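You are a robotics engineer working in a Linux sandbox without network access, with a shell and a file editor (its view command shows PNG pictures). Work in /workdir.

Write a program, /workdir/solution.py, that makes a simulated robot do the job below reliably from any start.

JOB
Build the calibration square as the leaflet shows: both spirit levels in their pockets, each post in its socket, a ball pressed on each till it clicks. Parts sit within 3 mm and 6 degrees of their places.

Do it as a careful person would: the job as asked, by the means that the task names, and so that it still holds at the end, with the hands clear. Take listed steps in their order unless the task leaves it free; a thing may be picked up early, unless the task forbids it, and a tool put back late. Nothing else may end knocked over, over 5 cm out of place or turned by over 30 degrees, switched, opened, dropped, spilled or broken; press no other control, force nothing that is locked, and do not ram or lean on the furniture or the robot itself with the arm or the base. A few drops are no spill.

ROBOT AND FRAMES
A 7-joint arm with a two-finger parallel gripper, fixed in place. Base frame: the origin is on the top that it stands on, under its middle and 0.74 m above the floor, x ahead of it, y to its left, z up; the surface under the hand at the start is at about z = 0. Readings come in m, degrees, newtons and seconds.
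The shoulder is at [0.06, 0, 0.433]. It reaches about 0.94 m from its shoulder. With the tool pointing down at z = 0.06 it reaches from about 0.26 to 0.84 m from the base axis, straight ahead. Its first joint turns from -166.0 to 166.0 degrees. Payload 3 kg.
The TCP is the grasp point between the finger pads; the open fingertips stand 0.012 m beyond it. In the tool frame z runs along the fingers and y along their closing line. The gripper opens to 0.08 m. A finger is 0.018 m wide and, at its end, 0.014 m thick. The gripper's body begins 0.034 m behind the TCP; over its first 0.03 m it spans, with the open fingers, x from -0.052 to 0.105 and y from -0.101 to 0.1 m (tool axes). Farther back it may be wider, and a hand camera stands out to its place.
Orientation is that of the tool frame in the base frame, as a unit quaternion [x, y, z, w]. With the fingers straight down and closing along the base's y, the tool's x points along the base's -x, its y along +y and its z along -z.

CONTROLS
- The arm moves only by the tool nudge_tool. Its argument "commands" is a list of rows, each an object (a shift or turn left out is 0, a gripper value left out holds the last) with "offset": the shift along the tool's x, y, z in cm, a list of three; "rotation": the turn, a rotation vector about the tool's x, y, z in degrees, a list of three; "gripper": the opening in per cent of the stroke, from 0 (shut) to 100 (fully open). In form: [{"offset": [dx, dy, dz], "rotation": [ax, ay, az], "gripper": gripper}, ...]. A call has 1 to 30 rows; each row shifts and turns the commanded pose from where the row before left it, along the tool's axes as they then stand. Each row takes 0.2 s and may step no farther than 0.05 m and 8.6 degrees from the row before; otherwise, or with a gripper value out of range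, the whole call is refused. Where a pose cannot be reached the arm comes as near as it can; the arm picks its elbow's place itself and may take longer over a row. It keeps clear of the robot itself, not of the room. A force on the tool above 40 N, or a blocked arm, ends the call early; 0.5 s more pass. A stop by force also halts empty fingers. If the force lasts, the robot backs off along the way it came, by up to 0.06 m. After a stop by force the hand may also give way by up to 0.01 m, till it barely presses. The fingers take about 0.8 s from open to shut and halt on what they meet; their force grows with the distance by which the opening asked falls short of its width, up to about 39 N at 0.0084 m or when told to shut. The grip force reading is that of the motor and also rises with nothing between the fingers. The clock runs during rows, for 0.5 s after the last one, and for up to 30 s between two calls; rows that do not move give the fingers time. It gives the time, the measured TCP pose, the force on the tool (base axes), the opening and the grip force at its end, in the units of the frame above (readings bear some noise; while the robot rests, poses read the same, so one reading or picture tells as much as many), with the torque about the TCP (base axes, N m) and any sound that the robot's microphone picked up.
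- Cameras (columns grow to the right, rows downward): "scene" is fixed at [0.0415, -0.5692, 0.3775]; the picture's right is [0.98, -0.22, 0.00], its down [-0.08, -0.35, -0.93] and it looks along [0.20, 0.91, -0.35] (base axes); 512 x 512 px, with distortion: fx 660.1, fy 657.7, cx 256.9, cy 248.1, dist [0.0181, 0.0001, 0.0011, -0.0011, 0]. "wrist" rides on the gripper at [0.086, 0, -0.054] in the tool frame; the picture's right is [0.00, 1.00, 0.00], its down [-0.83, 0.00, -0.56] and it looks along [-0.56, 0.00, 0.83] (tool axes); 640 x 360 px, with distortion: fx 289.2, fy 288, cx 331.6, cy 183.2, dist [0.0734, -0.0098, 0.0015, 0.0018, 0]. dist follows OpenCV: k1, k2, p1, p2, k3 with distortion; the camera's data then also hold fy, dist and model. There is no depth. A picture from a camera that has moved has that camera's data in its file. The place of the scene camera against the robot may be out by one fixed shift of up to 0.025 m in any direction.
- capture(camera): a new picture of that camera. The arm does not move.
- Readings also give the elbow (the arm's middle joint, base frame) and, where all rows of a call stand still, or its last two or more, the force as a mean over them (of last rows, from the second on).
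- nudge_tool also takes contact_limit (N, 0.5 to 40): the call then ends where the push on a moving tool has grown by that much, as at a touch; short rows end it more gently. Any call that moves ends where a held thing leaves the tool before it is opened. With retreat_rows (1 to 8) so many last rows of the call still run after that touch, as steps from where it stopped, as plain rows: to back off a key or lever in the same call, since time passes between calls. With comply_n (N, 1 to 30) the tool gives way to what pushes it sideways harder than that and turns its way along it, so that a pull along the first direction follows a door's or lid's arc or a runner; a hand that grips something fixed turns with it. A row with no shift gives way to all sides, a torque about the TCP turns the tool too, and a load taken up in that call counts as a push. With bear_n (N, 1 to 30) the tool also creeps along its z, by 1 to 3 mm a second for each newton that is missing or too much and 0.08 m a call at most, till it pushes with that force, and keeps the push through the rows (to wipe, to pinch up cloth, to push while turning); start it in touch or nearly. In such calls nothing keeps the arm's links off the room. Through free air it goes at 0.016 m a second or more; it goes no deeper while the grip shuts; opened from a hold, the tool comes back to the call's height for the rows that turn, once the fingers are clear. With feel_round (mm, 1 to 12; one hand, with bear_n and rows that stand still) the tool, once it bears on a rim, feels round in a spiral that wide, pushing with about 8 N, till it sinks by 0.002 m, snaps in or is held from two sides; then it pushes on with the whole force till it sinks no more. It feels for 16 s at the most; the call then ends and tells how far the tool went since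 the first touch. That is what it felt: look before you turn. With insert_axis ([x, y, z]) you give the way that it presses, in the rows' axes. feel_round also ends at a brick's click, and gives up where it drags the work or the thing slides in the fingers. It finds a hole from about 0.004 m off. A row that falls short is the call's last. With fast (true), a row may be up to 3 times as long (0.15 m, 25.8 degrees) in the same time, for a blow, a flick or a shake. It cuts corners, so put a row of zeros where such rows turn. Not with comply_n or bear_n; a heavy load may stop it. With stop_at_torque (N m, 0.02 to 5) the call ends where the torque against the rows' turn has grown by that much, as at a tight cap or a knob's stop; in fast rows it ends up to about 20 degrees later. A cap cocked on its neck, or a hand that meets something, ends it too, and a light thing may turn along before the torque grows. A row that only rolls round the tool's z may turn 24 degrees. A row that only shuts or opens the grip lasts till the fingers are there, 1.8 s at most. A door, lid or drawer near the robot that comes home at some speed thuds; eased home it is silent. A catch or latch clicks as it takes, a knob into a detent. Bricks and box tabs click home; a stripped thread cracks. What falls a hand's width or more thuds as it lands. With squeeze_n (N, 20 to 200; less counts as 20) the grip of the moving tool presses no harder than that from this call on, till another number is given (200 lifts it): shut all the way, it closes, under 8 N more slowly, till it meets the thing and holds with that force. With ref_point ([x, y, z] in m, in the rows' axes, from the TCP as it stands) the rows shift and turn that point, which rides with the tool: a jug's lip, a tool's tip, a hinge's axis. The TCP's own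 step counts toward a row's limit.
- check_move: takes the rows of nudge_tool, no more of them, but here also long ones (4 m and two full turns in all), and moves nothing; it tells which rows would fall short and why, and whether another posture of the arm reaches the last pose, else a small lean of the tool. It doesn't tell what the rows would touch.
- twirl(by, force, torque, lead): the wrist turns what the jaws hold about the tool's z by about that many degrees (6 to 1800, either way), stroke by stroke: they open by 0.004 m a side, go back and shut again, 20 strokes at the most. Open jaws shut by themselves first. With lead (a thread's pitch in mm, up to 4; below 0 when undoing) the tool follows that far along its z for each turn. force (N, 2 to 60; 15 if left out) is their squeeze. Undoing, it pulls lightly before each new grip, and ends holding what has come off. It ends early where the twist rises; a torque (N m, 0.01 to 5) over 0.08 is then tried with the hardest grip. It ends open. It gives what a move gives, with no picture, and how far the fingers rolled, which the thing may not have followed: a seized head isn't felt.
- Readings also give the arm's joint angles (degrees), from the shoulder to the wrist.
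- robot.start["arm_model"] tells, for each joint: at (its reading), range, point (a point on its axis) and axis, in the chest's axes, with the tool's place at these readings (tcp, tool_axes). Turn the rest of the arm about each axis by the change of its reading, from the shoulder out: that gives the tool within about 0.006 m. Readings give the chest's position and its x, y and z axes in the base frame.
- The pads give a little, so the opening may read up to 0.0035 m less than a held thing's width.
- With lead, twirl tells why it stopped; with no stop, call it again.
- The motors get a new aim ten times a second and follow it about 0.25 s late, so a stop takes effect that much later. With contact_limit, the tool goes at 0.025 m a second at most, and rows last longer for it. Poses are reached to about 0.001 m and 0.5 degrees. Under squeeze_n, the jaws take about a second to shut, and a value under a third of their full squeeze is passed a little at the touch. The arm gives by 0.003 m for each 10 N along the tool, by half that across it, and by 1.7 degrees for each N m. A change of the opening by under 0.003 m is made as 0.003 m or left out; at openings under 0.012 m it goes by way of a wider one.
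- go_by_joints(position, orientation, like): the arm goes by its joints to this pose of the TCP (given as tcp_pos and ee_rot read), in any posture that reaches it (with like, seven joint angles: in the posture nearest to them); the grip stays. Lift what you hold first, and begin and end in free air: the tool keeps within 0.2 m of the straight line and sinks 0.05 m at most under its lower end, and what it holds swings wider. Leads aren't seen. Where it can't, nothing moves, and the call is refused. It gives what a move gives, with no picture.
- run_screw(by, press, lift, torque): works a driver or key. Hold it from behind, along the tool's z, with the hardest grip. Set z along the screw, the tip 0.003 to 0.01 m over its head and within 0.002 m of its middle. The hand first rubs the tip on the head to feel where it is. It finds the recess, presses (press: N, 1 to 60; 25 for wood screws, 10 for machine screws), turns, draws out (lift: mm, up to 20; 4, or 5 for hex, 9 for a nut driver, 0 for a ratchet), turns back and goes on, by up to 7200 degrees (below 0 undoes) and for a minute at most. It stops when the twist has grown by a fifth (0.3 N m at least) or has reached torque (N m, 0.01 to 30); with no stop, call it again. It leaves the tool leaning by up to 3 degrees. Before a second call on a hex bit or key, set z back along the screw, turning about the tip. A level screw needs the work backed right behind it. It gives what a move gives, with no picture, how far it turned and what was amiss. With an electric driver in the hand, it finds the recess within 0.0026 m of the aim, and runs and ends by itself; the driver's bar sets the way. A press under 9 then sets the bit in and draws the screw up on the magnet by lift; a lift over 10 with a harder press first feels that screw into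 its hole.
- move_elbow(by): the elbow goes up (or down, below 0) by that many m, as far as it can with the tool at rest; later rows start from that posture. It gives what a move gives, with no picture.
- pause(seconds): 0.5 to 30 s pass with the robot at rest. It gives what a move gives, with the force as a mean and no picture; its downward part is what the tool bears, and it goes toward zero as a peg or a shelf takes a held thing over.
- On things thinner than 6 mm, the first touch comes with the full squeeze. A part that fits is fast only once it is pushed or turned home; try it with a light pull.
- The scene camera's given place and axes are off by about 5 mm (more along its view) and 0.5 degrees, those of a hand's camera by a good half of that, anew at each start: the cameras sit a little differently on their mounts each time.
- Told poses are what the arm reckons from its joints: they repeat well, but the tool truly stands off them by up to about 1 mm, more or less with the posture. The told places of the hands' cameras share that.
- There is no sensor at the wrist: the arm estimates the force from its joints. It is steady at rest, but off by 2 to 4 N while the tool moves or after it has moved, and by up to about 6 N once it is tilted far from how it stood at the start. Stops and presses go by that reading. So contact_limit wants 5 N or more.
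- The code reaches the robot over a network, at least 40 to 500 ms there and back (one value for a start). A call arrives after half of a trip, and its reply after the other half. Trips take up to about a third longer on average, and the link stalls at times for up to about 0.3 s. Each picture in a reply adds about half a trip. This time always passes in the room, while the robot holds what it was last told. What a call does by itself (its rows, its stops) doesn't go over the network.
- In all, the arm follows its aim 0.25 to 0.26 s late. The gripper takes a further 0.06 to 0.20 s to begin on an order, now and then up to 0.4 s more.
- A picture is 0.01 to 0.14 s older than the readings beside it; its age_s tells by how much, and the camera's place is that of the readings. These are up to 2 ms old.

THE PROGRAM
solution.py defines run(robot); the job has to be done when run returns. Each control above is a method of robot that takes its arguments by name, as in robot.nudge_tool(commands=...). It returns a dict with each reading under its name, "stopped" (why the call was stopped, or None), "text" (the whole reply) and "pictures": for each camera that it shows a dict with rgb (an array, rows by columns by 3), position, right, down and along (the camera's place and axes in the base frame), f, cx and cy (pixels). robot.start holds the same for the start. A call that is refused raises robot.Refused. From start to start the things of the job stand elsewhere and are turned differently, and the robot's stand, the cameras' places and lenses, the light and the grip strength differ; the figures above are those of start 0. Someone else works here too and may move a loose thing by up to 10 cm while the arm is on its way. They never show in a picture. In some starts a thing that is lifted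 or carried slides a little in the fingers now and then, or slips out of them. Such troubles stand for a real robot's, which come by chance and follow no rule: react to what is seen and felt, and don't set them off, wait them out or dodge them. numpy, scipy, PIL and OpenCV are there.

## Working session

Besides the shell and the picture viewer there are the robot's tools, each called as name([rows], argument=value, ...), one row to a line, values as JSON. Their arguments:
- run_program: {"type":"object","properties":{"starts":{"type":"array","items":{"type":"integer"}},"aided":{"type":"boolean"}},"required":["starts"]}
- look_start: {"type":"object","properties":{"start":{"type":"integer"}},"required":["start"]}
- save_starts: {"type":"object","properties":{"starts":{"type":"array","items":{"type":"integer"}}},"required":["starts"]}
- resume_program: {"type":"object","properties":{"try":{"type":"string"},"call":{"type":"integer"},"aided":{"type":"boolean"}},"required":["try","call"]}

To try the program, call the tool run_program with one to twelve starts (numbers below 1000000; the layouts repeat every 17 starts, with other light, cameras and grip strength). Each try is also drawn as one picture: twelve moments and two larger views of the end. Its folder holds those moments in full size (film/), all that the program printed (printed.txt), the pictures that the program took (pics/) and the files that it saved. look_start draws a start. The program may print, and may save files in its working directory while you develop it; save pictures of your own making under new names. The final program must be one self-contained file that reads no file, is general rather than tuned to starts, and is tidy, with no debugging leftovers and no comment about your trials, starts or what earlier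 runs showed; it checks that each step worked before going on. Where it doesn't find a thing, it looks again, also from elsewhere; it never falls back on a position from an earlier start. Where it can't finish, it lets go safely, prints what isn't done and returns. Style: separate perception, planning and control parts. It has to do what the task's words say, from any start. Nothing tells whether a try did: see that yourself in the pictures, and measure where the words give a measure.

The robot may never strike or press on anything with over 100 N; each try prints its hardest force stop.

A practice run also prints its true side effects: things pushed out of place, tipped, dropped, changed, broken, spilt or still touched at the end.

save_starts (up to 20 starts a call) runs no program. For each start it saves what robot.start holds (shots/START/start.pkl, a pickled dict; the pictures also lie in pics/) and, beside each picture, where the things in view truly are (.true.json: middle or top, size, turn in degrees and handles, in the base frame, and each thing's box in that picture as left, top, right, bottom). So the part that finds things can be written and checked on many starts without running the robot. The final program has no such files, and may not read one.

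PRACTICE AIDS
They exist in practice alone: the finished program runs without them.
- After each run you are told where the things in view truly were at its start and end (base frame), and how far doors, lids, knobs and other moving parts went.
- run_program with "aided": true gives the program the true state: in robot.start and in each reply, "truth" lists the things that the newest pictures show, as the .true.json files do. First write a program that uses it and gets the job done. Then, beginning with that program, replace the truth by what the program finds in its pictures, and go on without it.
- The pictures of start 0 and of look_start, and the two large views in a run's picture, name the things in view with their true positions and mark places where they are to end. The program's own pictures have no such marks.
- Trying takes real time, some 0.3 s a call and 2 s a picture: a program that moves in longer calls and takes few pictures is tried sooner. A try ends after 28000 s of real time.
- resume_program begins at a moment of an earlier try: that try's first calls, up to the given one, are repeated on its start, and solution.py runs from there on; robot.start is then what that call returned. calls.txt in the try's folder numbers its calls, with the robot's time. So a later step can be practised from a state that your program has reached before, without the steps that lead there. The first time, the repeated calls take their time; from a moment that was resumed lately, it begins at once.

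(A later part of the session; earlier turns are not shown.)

```bash
cd /workdir/dev; cat src/34_tracking.py src/50_control.py src/52_hand.py
```

```text
# ----- Keeping the world up to date -----

def refit(world, thing, views, guess):
    """A thing's fit to the views near the pose `guess`, or None if they show too little of that place."""
    blockers, middle = occluders(world, thing), apply(guess, thing.body.poses[0, :3, 3])
    showing = views if thing is world.frame else best_views(views, middle, blockers, 4 if thing in world.parts else 12)
    if sum(sharpness(view.eye, middle) for view in showing) < 0.5:
        return None
    if thing in world.parts:
        fit = fit_part(world, thing, showing, guess)
    else:
        fit = fit_outlines(showing, thing.outlines, flat_pose(*guess[:2, 3], 0, yaw_of(guess)), [0.004, 0.004, 0.0003, 0, 0, 0.03], blockers, (5, 3, 2))
    return fit if fit.seen * len(showing) > 0.35 else None


def check_thing(world, thing, views):
    """Refines a thing's pose from the views that show it; forgets the pose if they show that it is not there."""
    fit = refit(world, thing, views, thing.pose)
    if fit is None:
        return
    if fit.support < {"ball": BALL_LIKE, "level": 0.6, "post": 0.5}.get(thing.kind, 0.4):
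        thing.forget()
    elif thing in world.parts:
        thing.pose = turned_as_seen(world, thing, best_views(views, thing.middle, occluders(world, thing), 4), fit.pose)
    else:
        thing.pose = fit.pose


def sits_at(world, part, place, view):
    """Whether one view shows the part within 3 mm and 6 degrees of the place; None if it cannot tell."""
    fit = refit(world, part, [view], place.holder.pose @ place.offset)
    if fit is None:
        return None
    askew = np.linalg.norm(turn_between(place.pose, fit.pose)) if part.kind == "level" else lean_of(fit.pose)
    least_support, reach = {"level": (0.85, 0.003), "post": (0.35, 0.003), "ball": (0.35, 0.005)}[part.kind]
    return fit.support > least_support and gap_between(fit.pose, place.pose) < reach and askew < np.radians(6)


def check_place(world, place, views):
    """Frees a place that the views show without its part, and notes a missing part that they show in it."""
    part = place.occupant or next((part for part in place.parts if part in world.missing and part.last_seen is not None), None)
    if part is None or not place.ready or any(other.pose is not None and other is not part and gap_between(other.pose, place.pose) < 0.01 for other in place.parts):
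        return
    showing = best_views(views, place.pose[:3, 3], occluders(world, part), 4)
    verdicts = [sits_at(world, part, place, view) for view in showing]
    if part.place is place and verdicts.count(False) >= 2 and verdicts.count(True) <= (part.kind == "level"):
        part.forget()
    elif part.place is None and verdicts.count(True) > max(1, verdicts.count(False)):
        part.pose = turned_as_seen(world, part, showing, place.pose)
        part.place = place if part.kind != "ball" and lean_of(part.pose) < 0.1 else None


def update_world(world, views, calibrate=False):
    """Checks the known things against fresh views and looks in them for the others."""
    if world.frame.pose is not None and not calibrate:
        check_thing(world, world.frame, views)
    if world.frame.pose is None or calibrate:
        find_frame(world, views, calibrate)
    if world.frame.pose is None:
        return
    if world.leaflet.pose is None:
        find_leaflet(world, views)
    world.settle()
    for thing in [world.post_board, world.ball_board] + world.parts:
        if thing.pose is not None and thing.place is None:
            check_thing(world, thing, views)
    for place in world.places:
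        check_place(world, place, views)
    if world.post_board.pose is None or world.ball_board.pose is None:
        find_boards(world, views)
    for part in sorted(world.levels + list(world.posts.values()), key=lambda part: -POST_LENGTH.get(part.colour, 0)):
        if part in world.missing:
            find_coloured(world, part, views)
    world.settle()
    lost_balls = [ball for ball in world.balls if ball in world.missing]
    if lost_balls:
        find_balls(world, lost_balls, views)


def is_gone(world, thing, view):
    """Whether this view plainly does not show a thing where it was."""
    fit = refit(world, thing, [view], thing.pose)
    return fit is not None and fit.support < (0.35 if thing.kind == "ball" else 0.25)


def track(world, thing, views):
    """A finer fit of the thing that the hand is nearing, to the views from its way. It keeps its spin about its own axis."""
    start, blockers = thing.pose, occluders(world, thing)
    if thing.kind == "ball":
        rough = fit_part(world, thing, views[:2], start)
        fine = fit_outlines(views[1:], thing.outlines[:1], rough.pose, [0.001] * 3 + [0] * 3, blockers, (4, 2.5, 2)) if views[1:] else rough
        return rough._replace(pose=fine.pose)
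    flat = thing not in world.parts or (thing.kind == "level" and np.abs(start[2, 1:3]).max() > 0.999)
    turns = [0, 0, 0.05] if flat else [0.015, 0.015, 0] if lean_of(start) < np.radians(8) else [0.03, 0.03, 0.05]
    return fit_outlines(views, thing.outlines[:1] if thing in world.parts else thing.outlines, start,
                        [0.003, 0.003, 0.001] + turns, blockers, (7, 4, 2.5, 2))


def lies_as_thought(world, part, views):
    """Whether these near views agree on which side a part turns up. If not, the part's pose is put right."""
    seen = turned_as_seen(world, part, views, part.pose)
    agree = seen[:3, 2] @ part.pose[:3, 2] > np.cos(np.radians(25))
    part.pose = part.pose if agree else seen
    return agree


def fit_hold(view, hold):
    """How a part now sits between the fingers, and the support for that. It may have moved along its length, or slid down and turned."""
    part, start, closing = hold.part, view.tool @ hold.offset, view.tool[:3, 1]
    outlines, swivel = part.outlines if part.kind == "ball" else part.outlines[:1], 0.02 * (part.kind == "level")

    def fit_along(way, shifts, loose, turn, reaches):
        ahead = unit(np.cross(closing, way))
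        axes = np.column_stack([ahead, closing, np.cross(ahead, closing)])
        return best_fit(fit_outlines([view], outlines, shifted(start, shift * axes[:, 2]), [0.0004, 0.001, loose, 0.02, turn, swivel],
                                     reaches=reaches, axes=axes) for shift in shifts)

    fit = fit_along(view.tool[:3, 2], [0], 0.0004, 0.015, (7, 4, 2.5, 2))
    unsure = fit.support < 0.5 or np.linalg.norm((inverse(view.tool) @ fit.pose - hold.offset)[:3:2, 3]) > 0.001
    if unsure or fit.support < 0.92:
        down = -start[:3, 2] if hold.offset[2, 2] < -0.6 else view.tool[:3, 2]
        moved = fit_along(down, np.arange(0, FINGERTIP + (0.016 if part.kind == "post" else 0), 0.003), 0.003, 0.08, (10, 6, 4, 2.5, 2))
        length = start[:3, 0 if part.kind == "level" else 2]
        if part.kind != "ball" and abs(length @ closing) < 0.5:
            shifted_fit = fit_along(length, np.arange(-0.012, 0.013, 0.004), 0.003, 0.015, (7, 4, 2.5, 2))
            moved = shifted_fit if shifted_fit.support > moved.support + 0.06 else moved
        fit = moved if moved.support > fit.support + (-0.05 if unsure else 0.06) else fit
    return fit._replace(pose=inverse(view.tool) @ fit.pose)


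# =============================================================================================
# Control
# =============================================================================================

class Setback(Exception):
    """A step did not work out; the job looks at how things stand and tries again. `blame` adds to the cost of the way taken."""
    blame = 3.0


class Mismatch(Setback):
    """Things have been seen to lie otherwise than planned; the job only has to plan anew."""
    blame = 0.0


class Unreachable(Mismatch):
    """The arm cannot go the way that was planned."""
    blame = np.inf


class Arm:
    """The robot's controls in terms of tool poses in the base frame."""

    MAX_ROWS = 30

    def __init__(self, robot):
        self.robot = robot
        self.reply = robot.start
        self.aim = self.tool
        self.camera = Camera()
        self.clicks = 0

    @property
    def tool(self):
        return pose(self.reply["tcp_pos"], Rotation.from_quat(self.reply["ee_rot"]).as_rotvec())

    @property
    def joints(self):
        return np.radians(self.reply["joint angles"])

    @property
    def opening(self):
        return self.reply["grip_width"]

    @property
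    def force(self):
        return np.array(self.reply.get("mean force", self.reply["ft_force"]))

    def _send(self, control, **arguments):
        """Makes one call; tells whether it ran to its end."""
        try:
            self.reply = getattr(self.robot, control)(**arguments)
        except self.robot.Refused as refusal:
            raise Unreachable(f"the robot refused: {refusal}") from None
        self.clicks += sum(line.startswith("heard") and ("snap" in line or "click" in line) for line in self.reply["text"].splitlines())
        return not self.reply["stopped"] and "out of reach" not in self.reply["text"]

    def look(self):
        """A new view. It also tells where the tool is, more finely than the readings; later moves count from there."""
        view = self.camera.view(self.robot.capture(camera="wrist")["pictures"]["wrist"], self.opening)
        self.aim = view.tool
        return view

    def follow(self, route, goal):
        """Goes by the joints through the postures of a route, in short legs, and ends at the pose `goal`."""
        stops = [self.joints]
        for posture in route:
            legs = int(np.ceil(np.max(np.abs(posture - stops[-1]) / np.radians([45, 35, 60, 45, 90, 60, 200]))))
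            if np.abs(posture - stops[-1]).max() > np.radians(1):
                stops += list(np.linspace(stops[-1], posture, legs + 1)[1:])
        tools = [link_frames(posture)[-1] for posture in stops[1:-1]] + [goal]
        for posture, tool in zip(stops[1:] or stops, tools):
            arrived = self._send("go_by_joints", position=tool[:3, 3].tolist(), like=np.degrees(posture).tolist(),
                                 orientation=Rotation.from_matrix(tool[:3, :3]).as_quat().tolist())
            self.aim = tool if arrived else self.tool
            if not arrived:
                raise Setback(f"the arm stopped on its way: {self.reply['stopped']}")

    def _rows(self, goals, step):
        rows = []
        for start, goal in zip([self.aim, *goals], goals):
            turn, shift = turn_between(start, goal), goal[:3, 3] - start[:3, 3]
            count = int(max(1, np.ceil(np.linalg.norm(shift) / step), np.ceil(np.linalg.norm(turn) / np.radians(5))))
            rows += [{"offset": (100 * shift / count @ (start @ pose(turn=turn * k / count))[:3, :3]).tolist(),
                      "rotation": np.degrees(turn / count).tolist()} for k in range(count)]
        return rows

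    def can_slide(self, *goals):
        return "would fall short: row" not in self.robot.check_move(commands=self._rows(goals, 0.015)[:self.MAX_ROWS])["text"]

    def slide(self, *goals, step=0.015, touch=None):
        """Moves the tool along straight lines, `step` per row; tells whether it got through untouched."""
        rows, limit = self._rows(goals, step), {} if touch is None else {"contact_limit": touch}
        for first in range(0, len(rows), self.MAX_ROWS):
            if not self._send("nudge_tool", commands=rows[first:first + self.MAX_ROWS], **limit):
                self.aim = self.tool
                return False
        self.aim = goals[-1]
        return True

    def feel_round(self):
        """Bears down lightly and feels round in a spiral till the held part sinks into its hole."""
        self.slide(shifted(self.aim, -0.001 * UP))
        self._send("nudge_tool", commands=[{}] * 5, bear_n=4, feel_round=4, insert_axis=(-UP @ self.aim[:3, :3]).tolist())
        self.aim = self.tool

    def grip(self, opening):
        self._send("nudge_tool", commands=[{"gripper": 100 * min(opening / STROKE, 1)}])


class Hand:
    """Takes parts and puts them in, steering by the wrist camera. Each step raises a Setback if it did not work."""

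    TOUCH, BUMP, HARDEST_PRESS = 6.0, 10.0, 34.0
    HOPS = 0.0015 * np.array([(1, 0), (-1, 0), (0, 1), (0, -1), (1, 1), (1, -1), (-1, 1), (-1, -1), (2, 0), (-2, 0)])
    ROUTE_MARGINS = (0.024, 0.015, 0.008)
    SAFE_HEIGHT = 0.2

    def __init__(self, arm, world):
        self.arm, self.world = arm, world
        self.way = None

    @property
    def boxes(self):
        return hand_boxes(self.world, self.arm.opening)

    def travel(self, joints, tool, low=False):
        for margin in self.ROUTE_MARGINS:
            route = plan_route(self.arm.joints, joints, self.boxes, obstacles(self.world), margin, low)
            if route is not None:
                return self.arm.follow(route, tool)
        raise Unreachable("there is no free route")

    def rise(self):
        """Goes up to where the hand is over all parts, wherever they may be."""
        if self.arm.tool[2, 3] < self.SAFE_HEIGHT - 0.01:
            joints = raised_posture(self.arm.joints, self.SAFE_HEIGHT)
            self.travel(joints, link_frames(joints)[-1])

    def look(self):
        """A view past the held part, whose seat in the fingers is measured anew."""
        self.check_hold()
        view, hold = self.arm.look(), self.world.hold
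        if hold is not None:
            fit = fit_hold(view, hold)
            hold.offset = fit.pose if fit.support > 0.3 else hold.offset
        return view.past(hold)

    def check_hold(self):
        hold = self.world.hold
        if hold is not None and self.arm.opening < hold.width / 2:
            hold.part.last_seen, self.world.hold = self.arm.tool[:3, 3], None
            raise Setback(f"the {hold.part.name} slipped out of the fingers")

    def _expect(self, things, view):
        """Sees that these things are still where they were."""
        gone = [thing for thing in things if is_gone(self.world, thing, view)]
        for thing in gone:
            if thing.place is None:
                thing.forget()
        if gone:
            raise Setback(f"the {gone[0].name} is no longer where it was")

    def _arrive(self, way):
        """Goes to the hover of a way, and sees there that the loose things round it have not been moved."""
        self.travel(way.joints, way.stop(1), low=self.world.hold is not None)
        self.way, view = way, self.look()
        loose = [thing for thing in self.world.things if thing.pose is not None and thing.place is None and thing is not self.world.leaflet]
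        self._expect([thing for thing in loose if np.linalg.norm(thing.middle - way.tool[:3, 3]) < 0.2], view)
        if not self.arm.can_slide(way.stop(0), way.tool):
            raise Unreachable("the arm cannot go down here")
        return view

    def _lower(self, *goals):
        if not self.arm.slide(*goals, touch=self.BUMP):
            self.check_hold()
            raise Setback("the hand met something on its way down")

    def _follow(self, thing, views):
        """Tracks a thing; gives the motion that carries its old pose into the new one."""
        before, fit = thing.pose, track(self.world, thing, views)
        if fit.support < 0.25:
            if thing.place is None:
                thing.forget()
            raise Setback(f"the {thing.name} is not where it seemed to be")
        thing.pose = fit.pose
        if thing is self.world.frame:
            self.world.settle()
        return fit.pose @ inverse(before)

    def _steer(self, tool):
        """Moves the end of the present way, as long as its plan still holds."""
        if gap_between(tool, self.way.tool) > 0.007 or np.linalg.norm(turn_between(tool, self.way.tool)) > np.radians(8):
            raise Mismatch("things lie otherwise than planned")
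        self.way = replace(self.way, tool=tool)

    def take(self, way):
        arm, part = self.arm, way.hold.part
        arm.grip(way.opening)
        views = [self._arrive(way)]
        self._steer(self._follow(part, views) @ self.way.tool)
        self._lower(self.way.stop(0.25))
        views.append(self.look())
        self._expect([part], views[-1])
        self._steer(self._follow(part, views) @ self.way.tool)
        if not lies_as_thought(self.world, part, views):
            raise Mismatch(f"the {part.name} is turned otherwise than it seemed")
        self._lower(self.way.stop(0), self.way.tool)
        views.append(self.look())
        self._steer(self._follow(part, views) @ self.way.tool)
        miss = (inverse(arm.aim) @ self.way.tool)[:3, 3]
        if abs(miss[1]) > 0.0006:
            self._lower(arm.aim @ pose(miss[1] * EY))
        offset = inverse(arm.aim) @ self.way.tool @ way.hold.offset
        arm.grip(0)
        if not -0.004 < arm.opening - way.hold.width < 0.003:
            part.forget()
            raise Setback(f"the fingers did not shut on the {part.name}")
        part.pose, self.world.hold = None, replace(way.hold, offset=offset)
        self.way = lowered(self.world, self.way, self.boxes)
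        self.back_off()
        self.look()

    def put(self, way):
        place, hold, part = way.place, self.world.hold, way.hold.part
        seat = inverse(place.pose) @ way.tool @ way.hold.offset
        views = [self._arrive(lowered(self.world, way, self.boxes))]
        for share in (0.45, 0, None):
            if place.holder is not None:
                self._expect([place.holder], views[-1])
                self._follow(place.holder, views)
            self._steer(place.pose @ seat @ inverse(hold.offset))
            if share is not None:
                self._lower(self.way.stop(share))
                views.append(self.look())
        hold.chances -= 1
        self._insert(part, place)
        self.arm.grip(way.opening)
        part.pose, self.world.hold = place.pose @ seat, None
        if part in place.parts:
            part.pose, part.place = place.pose, place
        self.way = replace(self.way, rise=way.rise)
        self.back_off()
        if part.place is place and sits_at(self.world, part, place, self.look()) is False:
            raise Setback(f"the {part.name} does not seem to sit right")

    def _insert(self, part, place):
        """Lowers the held part till it stands, feeling for the hole if it stands too high; a ball is then pressed onto its pin."""
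        arm, seat, clicks = self.arm, self.way.tool, self.arm.clicks
        bottom = shifted(seat, -0.002 * UP if place.depth > 0.005 else 0)

        def sunk():
            self.check_hold()
            return arm.tool[2, 3] - seat[2, 3] < (min(0.8 * place.depth, 0.006) if place.depth else 0.008)

        arm.slide(bottom, step=0.0015, touch=self.TOUCH)
        if part.kind == "ball" and place.depth:
            first_touch, ahead = arm.aim, flat_pose(0, 0, 0, yaw_of(seat))[:3, :2]
            for hop in self.HOPS:
                if sunk():
                    break
                over = shifted(first_touch, ahead @ hop + 0.003 * UP)
                arm.slide(shifted(arm.aim, 0.003 * UP), over, step=0.002)
                arm.slide(shifted(over, (bottom - over)[2, 3] * UP), step=0.002, touch=self.TOUCH)
        elif place.depth and not sunk():
            arm.feel_round()
        if not sunk():
            raise Setback(f"the {part.name} did not go in")
        if part.kind == "ball" and place.depth:
            self._press(clicks)

    def _press(self, clicks_before):
        """Presses straight down, a little harder each time, till it clicks. The arm gives twice as much along the tool as across."""
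        arm = self.arm
        axes = arm.aim[:3, :3]
        push = -0.002 * axes @ ((0.5, 0.5, 1) * (UP @ axes))
        for _ in range(10):
            if arm.clicks > clicks_before or arm.force[2] > self.HARDEST_PRESS or not arm.slide(shifted(arm.aim, push)):
                break
        if arm.clicks == clicks_before:
            raise Setback("the ball did not click")

    def back_off(self):
        """Goes back along the present way to its hover, with the fingers open unless they hold a part."""
        way, self.way, arm = self.way, None, self.arm
        if way is not None:
            if self.world.hold is None and arm.opening < way.opening - 0.003:
                arm.grip(way.opening)
            rise = way.stop(0)[2, 3] - arm.aim[2, 3]
            arm.slide(*([shifted(arm.aim, rise * UP)] if rise > 0 else []), way.stop(1), step=0.008)
        self.check_hold()
```

```bash
cd /workdir/dev; cat src/60_job.py hs.py cs.py
```

```text
# =============================================================================================
# The job
# =============================================================================================

class Job:
    """Looks the table over, fills the places in the leaflet's order, and checks the work."""

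    LOOKS_A_ROUND, ROUNDS = 3, 6
    TRIES_A_PLACE = 15

    def __init__(self, robot):
        self.arm, self.world = Arm(robot), World()
        self.hand = Hand(self.arm, self.world)
        self.avoided = []
        self.tries = dict.fromkeys(self.world.places, 0)
        self.once_filled = set()

    @contextmanager
    def noting_setbacks(self, doing):
        try:
            yield
        except Setback as setback:
            print(f"{doing}: {setback}.")

    def survey(self):
        """Looks all round from high up, then from wherever that tells most."""
        views, tools = [self.arm.look()], panorama(self.arm.tool)
        self.arm.slide(shifted(self.arm.aim, (tools[0] - self.arm.aim)[:3, 3]), step=0.04)
        for tool, joints, reached in zip(tools, *solve_joints(np.array(tools))):
            with self.noting_setbacks("Looking round"):
                if reached:
                    self.arm.follow([joints], tool)
                    views.append(self.arm.look())
        update_world(self.world, views, calibrate=True)
        self.search([], self.world.things, views)

    def search(self, hints, wanted, survey_views=None):
        """Looks from one new place after another, near the hints first, till the wanted things and those just lost are found."""
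        world, arm, surveying = self.world, self.arm, survey_views is not None
        if world.hold is None and arm.opening < STROKE - 0.005:
            arm.grip(STROKE)
        views = survey_views or [arm.look().past(world.hold)]
        for done in range(self.ROUNDS):
            lost = [thing for thing in world.missing if thing in wanted or thing.last_seen is not None]
            if done > surveying and not lost:
                break
            where = hints + [thing.last_seen for thing in lost if thing.last_seen is not None]
            for lookout in plan_looks(world, views, where if done < self.ROUNDS // 2 else [], arm.joints, self.LOOKS_A_ROUND):
                with self.noting_setbacks("Looking round"):
                    self.hand.travel(lookout.joints, lookout.tool)
                    views.append(self.hand.look())
            update_world(world, views, calibrate=surveying)
        for thing in world.things:
            thing.last_seen = None

    def open_places(self):
        """The places that are still to fill and whose holders stand ready, in their order."""
        return [place for place in self.world.places if place.occupant is None and place.ready and self.tries[place] < self.TRIES_A_PLACE]

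    def work_at(self, place):
        """Brings a part to the place, or a step nearer to it."""
        world = self.world
        if world.hold is None:
            way = plan_pick(world, place, self.avoided)
            if way is None:
                self.tries[place] += self.TRIES_A_PLACE // 3
                raise Setback("no part for it is in reach")
            self.attempt(self.hand.take, way)
        way = way_to_put(world, world.hold, place, self.avoided) if world.hold.part in place.parts else None
        if way is not None:
            self.attempt(self.hand.put, way)
        else:
            self.set_down()
            self.search([self.arm.tool[:3, 3]], [])

    def set_down(self):
        way = way_to_stopover(self.world, self.world.hold, free_spots(self.world), self.avoided)
        if way is None:
            raise Setback("there is nowhere to put the part")
        self.attempt(self.hand.put, way)
        self.avoided.append((way.tool, Setback.blame))

    def attempt(self, step, way):
        """Takes a step along a way; a way that fails is shunned from then on."""
        try:
            step(way)
        except Setback as setback:
            self.avoided.append((way.tool, setback.blame))
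            raise

    def build(self):
        """Fills the open places. One that was given up is tried again when another has been filled, for that may have made room."""
        while self.open_places():
            place = self.open_places()[0]
            self.tries[place] += 1
            try:
                self.work_at(place)
            except Setback as setback:
                print(f"At {place.name}: {setback}.")
                self.recover(place, setback)
            if place.occupant is not None and place not in self.once_filled:
                self.once_filled.add(place)
                self.tries = {other: min(count, 2 * self.TRIES_A_PLACE // 3) for other, count in self.tries.items()}

    def recover(self, place, setback):
        """Backs off and, unless all is plain, looks how things stand."""
        spot = self.arm.tool[:3, 3]
        with self.noting_setbacks("Backing off"):
            self.hand.back_off()
            if isinstance(setback, Mismatch):
                return
            self.hand.rise()
        self.search([spot], place.parts + [place.holder])

    def let_go(self):
        """Sets down whatever is still in the hand, and takes the hand away."""
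        for _ in range(3):
            with self.noting_setbacks("Letting go"):
                self.hand.back_off()
                if self.world.hold is not None:
                    self.set_down()
                self.hand.rise()
                return

    def run(self):
        self.survey()
        while self.open_places():
            self.build()
            self.search([place.occupant.middle for place in self.world.places if place.occupant and place.ready], [])
        self.let_go()
        for place in self.world.places:
            if place.occupant is None or not place.ready:
                print(f"Not done: {place.name}.")


def run(robot):
    Job(robot).run()
# collects hold sequences (pre-grip view, views with the part in hand, truth) -> /tmp/hs_RUN.pkl
from lib import *
import replay as R_, io, contextlib
def pack(v):
    im=np.clip(v.rgb*.8+.5,0,255).astype(np.uint8); im[:60]=0; im[:,:170]=0; im[:,490:]=0
    return dict(png=cv2.imencode('.png',im)[1],mount=v.mount.copy(),fingers=(v.fingers.poses,v.fingers.halves),**{a:getattr(v,a) for a in('told','focal','centre','dist','size','tool')})
def unpack(x):
    v=View.__new__(View); v.__dict__.update(x); v.rgb=cv2.imdecode(x['png'],1).astype(np.float32)/.8; v.fingers=Boxes(*x['fingers']); v.shades={}; return v
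def collect(run):
    seqs=[]; cur={}
    def hook(G,R):
        f=G['fit_hold']; tr=G['track']
        def track(w,t,v): cur['pre']=v[-1]; return tr(w,t,v)
        def g(v,h):
            if cur.get('hold') is not h: cur['hold']=h; seqs.append(dict(run=run,name=h.part.name,offset=h.offset.copy(),pre=pack(cur['pre']),looks=[]))
            r=f(v,h); t=[t for t in v.truth or [] if h.part.name in t['name'] and np.linalg.norm(np.array(t['centre'])-v.tool[:3,3])<.07]
            seqs[-1]['looks'].append(dict(call=R.i,view=pack(v),got=r.pose,truth=min(t,key=lambda t:np.linalg.norm(np.array(t['centre'])-v.tool[:3,3])) if t else None)); return r
        G['fit_hold']=g; G['track']=track
    try:
        with contextlib.redirect_stdout(io.StringIO()): R_.replay(run,700,hook,False)
    except AssertionError as e: print(run,e)
    pickle.dump(seqs,open(f'/tmp/hs_{run}.pkl','wb')); return len(seqs)
if __name__=='__main__':
    from multiprocessing import Pool
    print(Pool(2,maxtasksperchild=1).map(collect,sys.argv[1:],1))
# collects every collar_pose call with truth -> /tmp/cs_RUN.pkl
from lib import *
import replay as R_, io, contextlib
def pack(v,c):
    u=v.project(c).astype(int); r=int(290*.04/np.linalg.norm(v.eye-c))+6; a=np.maximum(u-r,0)
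    return dict(at=a,crop=v.rgb[a[1]:u[1]+r,a[0]:u[0]+r].astype(np.float16),mount=v.mount.copy(),fingers=(v.fingers.poses,v.fingers.halves),**{k:getattr(v,k) for k in('told','focal','centre','dist','size','tool')})
def unpack(x):
    v=View.__new__(View); v.__dict__.update(x); v.rgb=x['crop'].astype(np.float32); v.centre=x['centre']-x['at']; v.size=np.array(v.rgb.shape[1::-1]); v.fingers=Boxes(*x['fingers']); v.shades={}; return v
def collect(run):
    rows=[]
    def hook(G,R):
        f=G['collar_pose']
        def g(w,b,V,T):
            r=f(w,b,V,T); c=T[:3,3]
            t=[t for v in V for t in v.truth or [] if 'marker' in t['name'] and np.linalg.norm(np.array(t['centre'])-c)<.009]
            if t: rows.append(dict(run=run,call=R.i,T=T.copy(),got=r,truth=t[0],views=[pack(v,c) for v in V],k=w.things.index(b),poses=[x.pose for x in w.things]))
            return r
        G['collar_pose']=g
    try:
        with contextlib.redirect_stdout(io.StringIO()): R_.replay(run,900,hook,False)
    except Exception as e: print(run,repr(e)[:80])
    pickle.dump(rows,open(f'/tmp/cs_{run}.pkl','wb')); return len(rows),sum(r['truth']['tilt']>45 for r in rows)
if __name__=='__main__':
    from multiprocessing import Pool
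    print(Pool(2,maxtasksperchild=1).map(collect,sys.argv[1:],1))
```

```bash
cd /workdir/dev; cat lib.py replay.py fh.py; cat /tmp/hs.log; ls /tmp/hs_*.pkl | wc -l; ps aux | grep hs.py | head
```

```text
import sys,os,time,pickle,glob
os.chdir('/workdir/dev'); sys.path.insert(0,'/workdir/dev')
for f in sorted(glob.glob('src/*.py')): exec(compile(open(f).read(),f,'exec'))
import cam, truth
def load(run):
    C=Camera(); return [C.view(v,v['last']['grip_width']) for v in cam.views(run)],C.mount
def draw(v,items,s=2,blockers=Boxes()):
    im=cv2.resize(np.clip(v.rgb*1.25,0,255).astype(np.uint8),None,fx=s,fy=s,interpolation=cv2.INTER_CUBIC)
    for outs,T in items:
        if T is None: continue
        for sh,n,p,nn in visible_contours(v,outs,T,blockers):
            for u in v.project(apply(T,p)): cv2.circle(im,tuple(np.round((u+.5)*s-.5).astype(int)),0 if s<3 else 1,(255,0,255),-1)
    return im
def sheet(ims,cols,name='a.png'):
    h=max(i.shape[0] for i in ims);w=max(i.shape[1] for i in ims)
    ims=[cv2.copyMakeBorder(i,0,h-i.shape[0],0,w-i.shape[1],0) for i in ims]
    while len(ims)%cols: ims.append(ims[0]*0)
    cv2.imwrite('/workdir/dev/'+name,np.vstack([np.hstack(ims[i:i+cols]) for i in range(0,len(ims),cols)])[...,::-1])
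# replay(run, upto): runs the try's own solution.py on its logged replies; returns the namespace, the Job, and all views by call
import pickle,cv2,numpy as np,re,sys,io,contextlib
class Stop(BaseException): pass
class Rob:
    class Refused(Exception): pass
    def __init__(s,L,upto): s.L=L; s.i=0; s.upto=upto; s.start=s.dec(L[0][2])
    def dec(s,r):
        for p in r.get('pictures',{}).values():
            if p['rgb'].ndim<3: p['rgb']=cv2.imdecode(p['rgb'],1)
        return r
    def __getattr__(s,n):
        def call(**k):
            s.i+=1
            if s.i>s.upto or s.i>=len(s.L): raise Stop
            m,kk,r=s.L[s.i]
            assert m==n,(s.i,m,n)
            if 'refused' in r: raise s.Refused(r['refused'])
            return s.dec(r)
        return call
def replay(run,upto,hook=None,keep=True):
    src=open(f'/workdir/runs/{run}/solution.py').read().split('import pickle, time, traceback')[0]
    G={'__name__':'__main__'}; exec(compile(src,'sol','exec'),G)
    L=pickle.load(open(f'/workdir/runs/{run}/log.pkl','rb')); R=Rob(L,upto); V={}
    look=G['Arm'].look
    def lk(s):
        v=look(s)
        if keep: V[R.i]=v
        v.truth=L[R.i][2].get('truth'); return v
    G['Arm'].look=lk
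    if hook: hook(G,R)
    J=G['Job'](R)
    try: J.run()
    except Stop: pass
    return G,J,V,L
# fh.py run upto : replays and draws each fit_hold from call A on
from lib import *
import replay as R_, io, contextlib
run=sys.argv[1]; want=list(map(int,sys.argv[2:])); ims=[]
def hook(G,R):
    f=G['fit_hold']
    def g(v,h):
        r=f(v,h)
        if R.i in want:
            im=cv2.resize(np.clip(v.rgb*1.25,0,255).astype(np.uint8),None,fx=2,fy=2,interpolation=cv2.INTER_CUBIC)
            for T,c in((h.offset,(0,255,255)),(r.pose,(255,0,255))):
                for sh,n,p,nn in G['visible_contours'](v,h.part.outlines[:1],v.tool@T,G['Boxes']()):
                    for u in v.project(apply(v.tool@T,p)): cv2.circle(im,tuple(np.round((u+.5)*2-.5).astype(int)),0,c,-1)
            im=im[:,430:890].copy(); cv2.putText(im,str(R.i),(5,20),0,.7,(255,0,0),2); ims.append(im)
            t=[t for t in v.truth or [] if t['name']==h.part.name]
            if t and h.part.kind=='post':
                c=lambda T:apply(v.tool@T,(POST_LENGTH[h.part.colour]+PIN-SPIGOT)/2*UP)
                print(R.i,'before',((c(h.offset)-t[0]['centre'])*1e3).round(1),'after',((c(r.pose)-t[0]['centre'])*1e3).round(1),'lean %.0f true %s'%(np.degrees(lean_of(v.tool@r.pose)),t[0]['tilt']),file=sys.stderr)
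        return r
    G['fit_hold']=g
with contextlib.redirect_stdout(io.StringIO()): R_.replay(run,max(want)+1,hook,False)
sheet(ims,4)
28
agent    10957  0.0  0.0   4320  2660 ?        S    00:50   0:00 grep hs.py
```

```bash
cd /workdir/dev; cat src/44_grasping.py
```

```text
# ----- How to take a part and put it down -----

TILTS = np.radians([0, 8, -8, 15, -15, 20, -20, 25, -25, 30, -30, 36, 42, 47])
STEEPEST_PUT = np.radians(68)
MISFITS = {"level": [(skew, 0) for skew in np.radians([0, -14, 14, -26, 26])],
           "post": [(skew, 0) for skew in np.radians([0, -15, 15, -30, 30, -45, 45])],
           "ball": [(0, aside) for aside in (0, -0.012, 0.012, -0.024, 0.024)]}
TIP_ROOMS = {"level": (0.002, 0.0052, 0.0085), "post": (0.002,), "ball": (0.002,)}
JAW_ROOM, TIGHT_JAW_ROOM = 0.004, 0.002
ENTRY_ROOM = 0.008
HOVER = 0.11
LEVEL_DROP, HIGHEST_DROP = 0.0025, 0.012
BATCHES = (0, 0.5, 1.2, 2.5, 4, 99)

# A tool pose at which the fingers shut on a part or let it go, the part's pose between them, and how far they open.
Grasp = namedtuple("Grasp", "tool seat opening doubt")


@dataclass
class Approach:
    """The tool's way to a grasp: from its hover, down along `rise`, and last straight down by `lift`."""
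    cost: float
    tool: np.ndarray
    opening: float
    hold: Hold
    lift: float
    rise: np.ndarray
    joints: np.ndarray
    place: Place = None

    def stop(self, share):
        """The tool's pose on that way: 0 is just clear of the grasp, 1 is the hover."""
        return shifted(self.tool, self.lift * UP + share * self.rise)


def fingertip_depth(tilt):
    """How far the fingers reach below the TCP."""
    return FINGERTIP * np.cos(tilt) + 0.009 * abs(np.sin(tilt))


def grip_lines(part):
    """Where a part can be gripped: a point, the heading of the closing line, and how much less sure that is than the best."""
    T, all_round = part.pose, np.radians(np.arange(0, 180, 15))
    headings = np.arctan2(T[1, :3], T[0, :3])

    def sidelong(point, heading, doubt):
        return [(point + aside * flat_pose(0, 0, 0, heading)[:3, 1], heading, doubt + 2.5 * bool(aside)) for aside in (0, -0.0045, 0.0045)]

    if part.kind == "ball":
        return sum((sidelong(T[:3, 3], headings[2] + turn, 2 * abs(np.cos(turn) * np.sin(lean_of(T)))) for turn in all_round), [])
    if part.kind == "level":
        lines = [(apply(T, x * EX), headings[k], (x / 0.013) ** 2) for k in (1, 2) if abs(T[2, k]) < 0.45 for x in (0, -0.007, 0.007, -0.013, 0.013)]
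        return lines + (sidelong(T[:3, 3], headings[0], 1.0) if abs(T[2, 0]) < 0.45 else [])
    length = POST_LENGTH[part.colour]
    near_top = [(length - 0.014, 0.0), (length - 0.006, 0.3), (length, 1.0)]
    if abs(T[2, 2]) > 0.99:
        return [(apply(T, z * UP), heading, doubt) for heading in all_round for z, doubt in near_top]
    lines = [(apply(T, z * UP), headings[2] + np.pi / 2, doubt) for z, doubt in near_top + [(z, 1.0) for z in np.arange(0, length - 0.02, 0.012)]]
    return lines + (sidelong(apply(T, (length + PIN - SPIGOT) / 2 * UP), headings[2], 3.0) if abs(T[2, 2]) < 0.1 else [])


def grasps(part):
    """The ways to grip a part with the fingertips just off what it lies on. A part on the table may be gripped askew or off centre; it slides into line."""
    floor = part.bottom_at(part.pose)
    lying = floor < BALL_BOARD_TOP / 2 and (part.kind == "ball" or abs(part.pose[2, 0 if part.kind == "level" else 2]) < 0.1)
    options = product(grip_lines(part), (-1, 1), TILTS, MISFITS[part.kind] if lying else [(0, 0)], TIP_ROOMS[part.kind])
    for (point, heading, doubt), side, tilt, (skew, aside), keep in options:
        tool = tool_pose(point, heading + skew + side * np.pi / 2, tilt) @ pose(aside * EY)
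        above = max(0.0, floor + keep + fingertip_depth(tilt) - point[2])
        tool = shifted(tool, above * UP - min(above, 0.006) * tool[:3, 2] * (1, 1, 0))
        seat = pose(point + aside * tool[:3, 1], skew * UP) @ shifted(part.pose, -point)
        width = Hold(part, inverse(tool) @ seat).width / np.cos(skew) + 0.022 * abs(np.tan(skew)) + 2 * abs(aside)
        if width + 2 * JAW_ROOM < STROKE:
            yield Grasp(tool, seat, width + 2 * JAW_ROOM, doubt + 6 * abs(skew) + 3 * (keep > 0.006) + 5 * bool(aside))
            if not skew:
                yield Grasp(tool, seat, width + 2 * TIGHT_JAW_ROOM, doubt + 1.5 + 3 * (keep > 0.006) + 5 * bool(aside))


def slant_cost(tools):
    """Grows as the fingers leave the vertical, the more so with the camera low or with one finger low."""
    ahead, aside = np.arcsin(np.clip(tools[..., 2, 0], -1, 1)), np.arcsin(np.clip(tools[..., 2, 1], -1, 1))
    return (ahead / np.radians(np.where(ahead > 0, 34, 25))) ** 2 + (aside / np.radians(15)) ** 2


def crowding(boxes, paths, solids, least, enough):
    """A cost for each path of poses that grows as the boxes on it near a solid; without end under `least`."""
    moving = boxes.at(paths.reshape(-1, 4, 4))
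    gaps = np.array([lowest(moving) * enough / 0.002] + [clearance(moving, solid) for solid in solids])
    gaps = gaps.reshape(len(gaps), *paths.shape[:2]).min(2)
    too_near = (gaps < least).any(0) | (lowest(moving).reshape(paths.shape[:2]).min(1) < least)
    return np.where(too_near, np.inf, (np.maximum(0, 1 - gaps / enough) ** 2).sum(0))


def rate_paths(world, part, tools, seats, shifts, opening):
    """The cost of carrying each tool pose, and the part at its seat there, through its shifts; and the joints at the last."""
    solids = [STAND, world.wall] + [thing.body.at(thing.pose) for thing in world.things if thing.pose is not None and thing is not part]
    paths, carried = (shifted(np.repeat(poses[:, None], shifts.shape[1], 1), shifts) for poses in (tools, seats))
    marks = np.unique([0, shifts.shape[1] * 2 // 3, shifts.shape[1] - 1])
    joints, reached = (values.reshape(len(tools), len(marks), -1) for values in solve_joints(paths[:, marks].reshape(-1, 4, 4)))
    smooth = np.abs(np.diff(joints, axis=1)).max((1, 2), initial=0) < 0.7
    costs = np.where(reached.all((1, 2)) & smooth, posture_cost(joints).max(1), np.inf)
    checks = [lambda k: 2.0 * crowding(PALM, paths[k], solids, 0.003, 0.025),
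              lambda k: 1.5 * crowding(finger_boxes(opening), paths[k], solids, 0.0005, 0.008),
              lambda k: np.where(arm_clearance(joints[k].reshape(-1, 7), world.solids(part)).reshape(k.sum(), -1).min(1) < 0.012, np.inf, 0)]
    if shifts.shape[1] > 3:
        checks.append(lambda k: crowding(part.body, carried[k, 3:], solids, 0.0, 0.008))
    for check in checks:
        free = np.isfinite(costs)
        if free.any():
            costs[free] += check(free)
    return costs, joints[:, -1]


def approaches(world, part, options, lift, avoided):
    """The free ways to these grasps, the cheapest first: back along the fingers, straight up, or up toward mid reach."""
    tools, seats, openings, doubts = map(np.array, zip(*options))
    costs = doubts + slant_cost(tools)
    costs += occluders(world, part).hide(apply(seats[0], part.body.poses[0, :3, 3]), (tools @ CAMERA_IN_TOOL)[:, :3, 3] + 0.03 * UP)
    for failed, blame in avoided:
        unlike = np.linalg.norm((tools - failed)[:, :3] * (1, 1, 1, 12), axis=(1, 2))
        costs += np.where(unlike < 0.2, blame, min(blame, 2.0) * (unlike < 0.5))
    chances = 0 if part.kind == "ball" and lean_of(seats[0]) > np.radians(45) else Hold.chances
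    out = (tools[:, :3, 3] - SHOULDER) * (1, 1, 0)
    rises = (-tools[:, :3, 2], np.tile(UP, (len(tools), 1)), unit(UP + 0.6 * unit(0.5 * unit(out) - out)))
    shares, ways = np.array([0, 0, 0, 0.15, 0.3, 0.5, 0.75, 1])[:, None], []
    for opening in np.unique(openings.round(3)):
        k = np.flatnonzero(openings.round(3) == opening)
        k = k[np.isfinite(rate_paths(world, part, tools[k], seats[k], np.zeros((len(k), 1, 3)), opening)[0])]
        for extra, rise in zip((0.0, 0.2, 0.4), rises) if len(k) else ():
            shifts = np.array([0, 0.5, 1, 1, 1, 1, 1, 1])[:, None] * lift * UP + shares * HOVER * rise[k, None]
            path_costs, joints = rate_paths(world, part, tools[k], seats[k], shifts, opening)
            ways += [Approach(costs[i] + cost + extra, tools[i], opening, Hold(part, inverse(tools[i]) @ seats[i], chances), lift, HOVER * rise[i], posture)
                     for i, cost, posture in zip(k, path_costs, joints) if np.isfinite(costs[i] + cost)]
    return sorted(ways, key=lambda way: way.cost)


def lowered(world, way, hand):
    """The way with its hover no higher than the hand needs to get free, so that a part that slips does not fall far."""
    shares = np.array([0.35, 0.55, 0.75])
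    hovers = np.array([way.stop(share) for share in shares])
    joints, reached = solve_joints(hovers, way.joints)
    gaps = np.min([clearance(hand.at(shifted(hovers, rise * UP)), obstacles(world) + STAND) for rise in (0, 0.04, 0.08)], axis=0)
    roomy = np.flatnonzero(reached & (gaps > 0.012))
    return replace(way, rise=shares[roomy[0]] * way.rise, joints=joints[roomy[0]]) if len(roomy) else way


def ways_to_take(world, part, avoided):
    """Yields ever less likely ways to take a part, in batches, each with the least that the batch can cost."""
    options = list(grasps(part))
    if options:
        tools, seats, _, doubts = map(np.array, zip(*options))
        least, gaps = doubts + slant_cost(tools), clearance(part.body.at(np.array([part.pose, *seats])), STAND + world.solids(part))
        least[(clearance(PALM.at(tools), part.body.at(part.pose)) < 0.004) | (gaps[1:] < min(gaps[0], 0.002) - 0.0005)] = np.inf
        in_hole = part.kind == "post" and lean_of(part.pose) < np.radians(20)
        lift = ENTRY_ROOM + (SPIGOT if in_hole else PIN if part.pose[2, 3] > BAR_TOP + 0.006 else 0)
        for low, high in zip(BATCHES, BATCHES[1:]):
            batch = [grasp for grasp, cost in zip(options, least) if low <= cost < high]
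            yield approaches(world, part, batch, lift, avoided) if batch else []


def righting_costs(world, part, seats):
    """For each pose of a toppled part, how hard it is to grip it at the slants from which it can be set upright."""
    costs, shifts = [], np.tile(np.outer((0, HOVER / 2, HOVER), UP), (len(seats), 1, 1))
    tops = [apply(seat, POST_LENGTH.get(part.colour, 0) * UP) * (1, 1, 0) + 1.5 * FINGERTIP * UP for seat in seats]
    for turn, tilt in ((np.pi, TILTS.max()), (0, TILTS.min())):
        tools = np.array([tool_pose(top, np.arctan2(seat[1, 2], seat[0, 2]) + turn, tilt) for top, seat in zip(tops, seats)])
        costs.append(np.minimum(rate_paths(world, part, tools, np.array(seats), shifts, STROKE / 2)[0], 6.0))
    return np.mean(costs, axis=0)


def way_to_put(world, hold, place, avoided, limit=np.inf):
    """The cheapest way to bring a held part into a place, if there is one that costs less than `limit`."""
    pocket = hold.part.kind == "level" and place.holder is not None
    seat = shifted(place.pose, pocket * LEVEL_DROP * UP)
    seats = [displaced(seat, np.append(np.zeros(3), yaw * UP)) for yaw in np.radians(np.arange(0, 360, 180 if pocket else 15))]
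    tool = seat @ inverse(hold.offset)
    if (place.parts and hold.chances <= 0) or -tool[2, 2] < np.cos(STEEPEST_PUT) or slant_cost(tool) >= limit:
        return None
    doubts = righting_costs(world, hold.part, seats) if lean_of(seat) > np.radians(45) else np.zeros(len(seats))
    options = [Grasp(seat @ inverse(hold.offset), seat, hold.width + 2 * TIGHT_JAW_ROOM + 0.003, doubt) for seat, doubt in zip(seats, doubts)]
    ways = approaches(world, hold.part, options, ENTRY_ROOM + place.depth, avoided)
    return replace(ways[0], place=place) if ways and ways[0].cost < limit else None


def free_spots(world, count=3):
    """Roomy places among the things on the table, at a good reach."""
    known = np.array([thing.middle[:2] for thing in world.things if thing.pose is not None] + [(0, 0)], np.float32)
    points = ground_grid(world.frame.pose[:3, 3], 0.5, 0.02, 0.0).reshape(-1, 3)
    points = points[[cv2.pointPolygonTest(cv2.convexHull(known), tuple(point[:2]), False) > 0 for point in points]]
    merit = (np.minimum(world.solids().distance(points), 0.09) + 0.5 * np.minimum(world.tall_solids().distance(points + 0.1 * UP), 0.2)
             - 0.2 * np.abs(np.linalg.norm((points - SHOULDER)[:, :2], axis=1) - 0.55))
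    spots = []
    while len(points) and len(spots) < count:
        spots.append(points[merit.argmax()])
        apart = np.linalg.norm(points - spots[-1], axis=1) > 0.08
        points, merit = points[apart], merit[apart]
    return spots


def settling(part, T):
    """The lean at which a part comes to rest when it is let go on the table in the pose T, and how far it turns on the way."""
    lean = lean_of(T)
    if part.kind == "level":
        return np.round(lean / (np.pi / 2)) * np.pi / 2, np.arccos(min(1.0, np.abs(T[2, 1:3]).max()))
    rest = np.pi / 2 if part.kind == "post" else 0.0 if lean < np.radians(20) else max(lean, np.radians(80))
    return rest, abs(rest - lean)


def stopovers(world, hold, spots):
    """Places where a held part can be set down to be gripped anew, each with the cost of what is then left to do."""
    part, options = hold.part, []
    if part.kind == "post" and world.post_board.pose is not None:
        holes = [Place("a hole of the board", [], world.post_board, pose((x, 0, POST_BOARD_TOP)), SPIGOT) for x in BOARD_STATIONS]
        options += [(0.0, hole) for hole in holes if world.solids(world.post_board, part).distance(hole.pose[None, :3, 3])[0] > 0.01]
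    for tilt in TILTS:
        T = tool_pose((0, 0, 0), 0, tilt) @ hold.offset
        drop = max(0.0, fingertip_depth(tilt) + part.bottom_at(T) + 0.001)
        T = shifted(T, (0.001 + drop - part.bottom_at(T)) * UP - T[:3, 3] * (1, 1, 0))
        rest, topple = settling(part, T)
        if drop < HIGHEST_DROP and (part.kind == "ball" or topple < np.radians(25)):
            left_to_do = 20 * rest + 10 * topple + (drop / 0.004) ** 2
            options += [(left_to_do, Place("a free spot on the table", [], None, shifted(T, spot), 0.0)) for spot in spots]
    return sorted(options, key=lambda option: option[0])


def way_to_stopover(world, hold, spots, avoided, limit=np.inf):
    """The cheapest way to set a held part down, if there is one that costs less than `limit`."""
    best = None
    for left_to_do, place in stopovers(world, hold, spots):
        way = way_to_put(world, hold, place, avoided, limit - left_to_do)
        if way is not None:
            best = replace(way, cost=way.cost + left_to_do)
            limit = best.cost
    return best


def plan_pick(world, place, avoided):
    """The way to take a part that brings it to the place at the least cost; to a stopover if none leads there."""
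    loose = [part for part in place.parts if part.pose is not None and part.place is None]
    best, least, distinct = None, np.inf, {}

    def weigh(ways, onward):
        nonlocal best, least
        for way in ways:
            put = onward(way.hold, least - way.cost) if way.cost < least else None
            if put is not None:
                best, least = way, way.cost + put.cost

    for bound, batches in zip(BATCHES[1:], zip_longest(*(ways_to_take(world, part, avoided) for part in loose), fillvalue=[])):
        fresh = {}
        for way in sorted(sum(batches, []), key=lambda way: way.cost):
            key = tuple(np.round(np.append(way.hold.offset[:3, 3] / 0.001, way.hold.offset[:3, 2] / 0.04)))
            if key not in distinct or way.cost < distinct[key].cost:
                distinct[key] = fresh[key] = way
        weigh(fresh.values(), lambda hold, limit: way_to_put(world, hold, place, avoided, limit))
        if least < bound + 1:
            break
    if best is None:
        spots = free_spots(world)
        hopeful = sorted(distinct.values(), key=lambda way: way.cost + min((left for left, _ in stopovers(world, way.hold, spots)), default=np.inf))
        weigh(hopeful, lambda hold, limit: way_to_stopover(world, hold, spots, avoided, limit - 1))
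    return best
```

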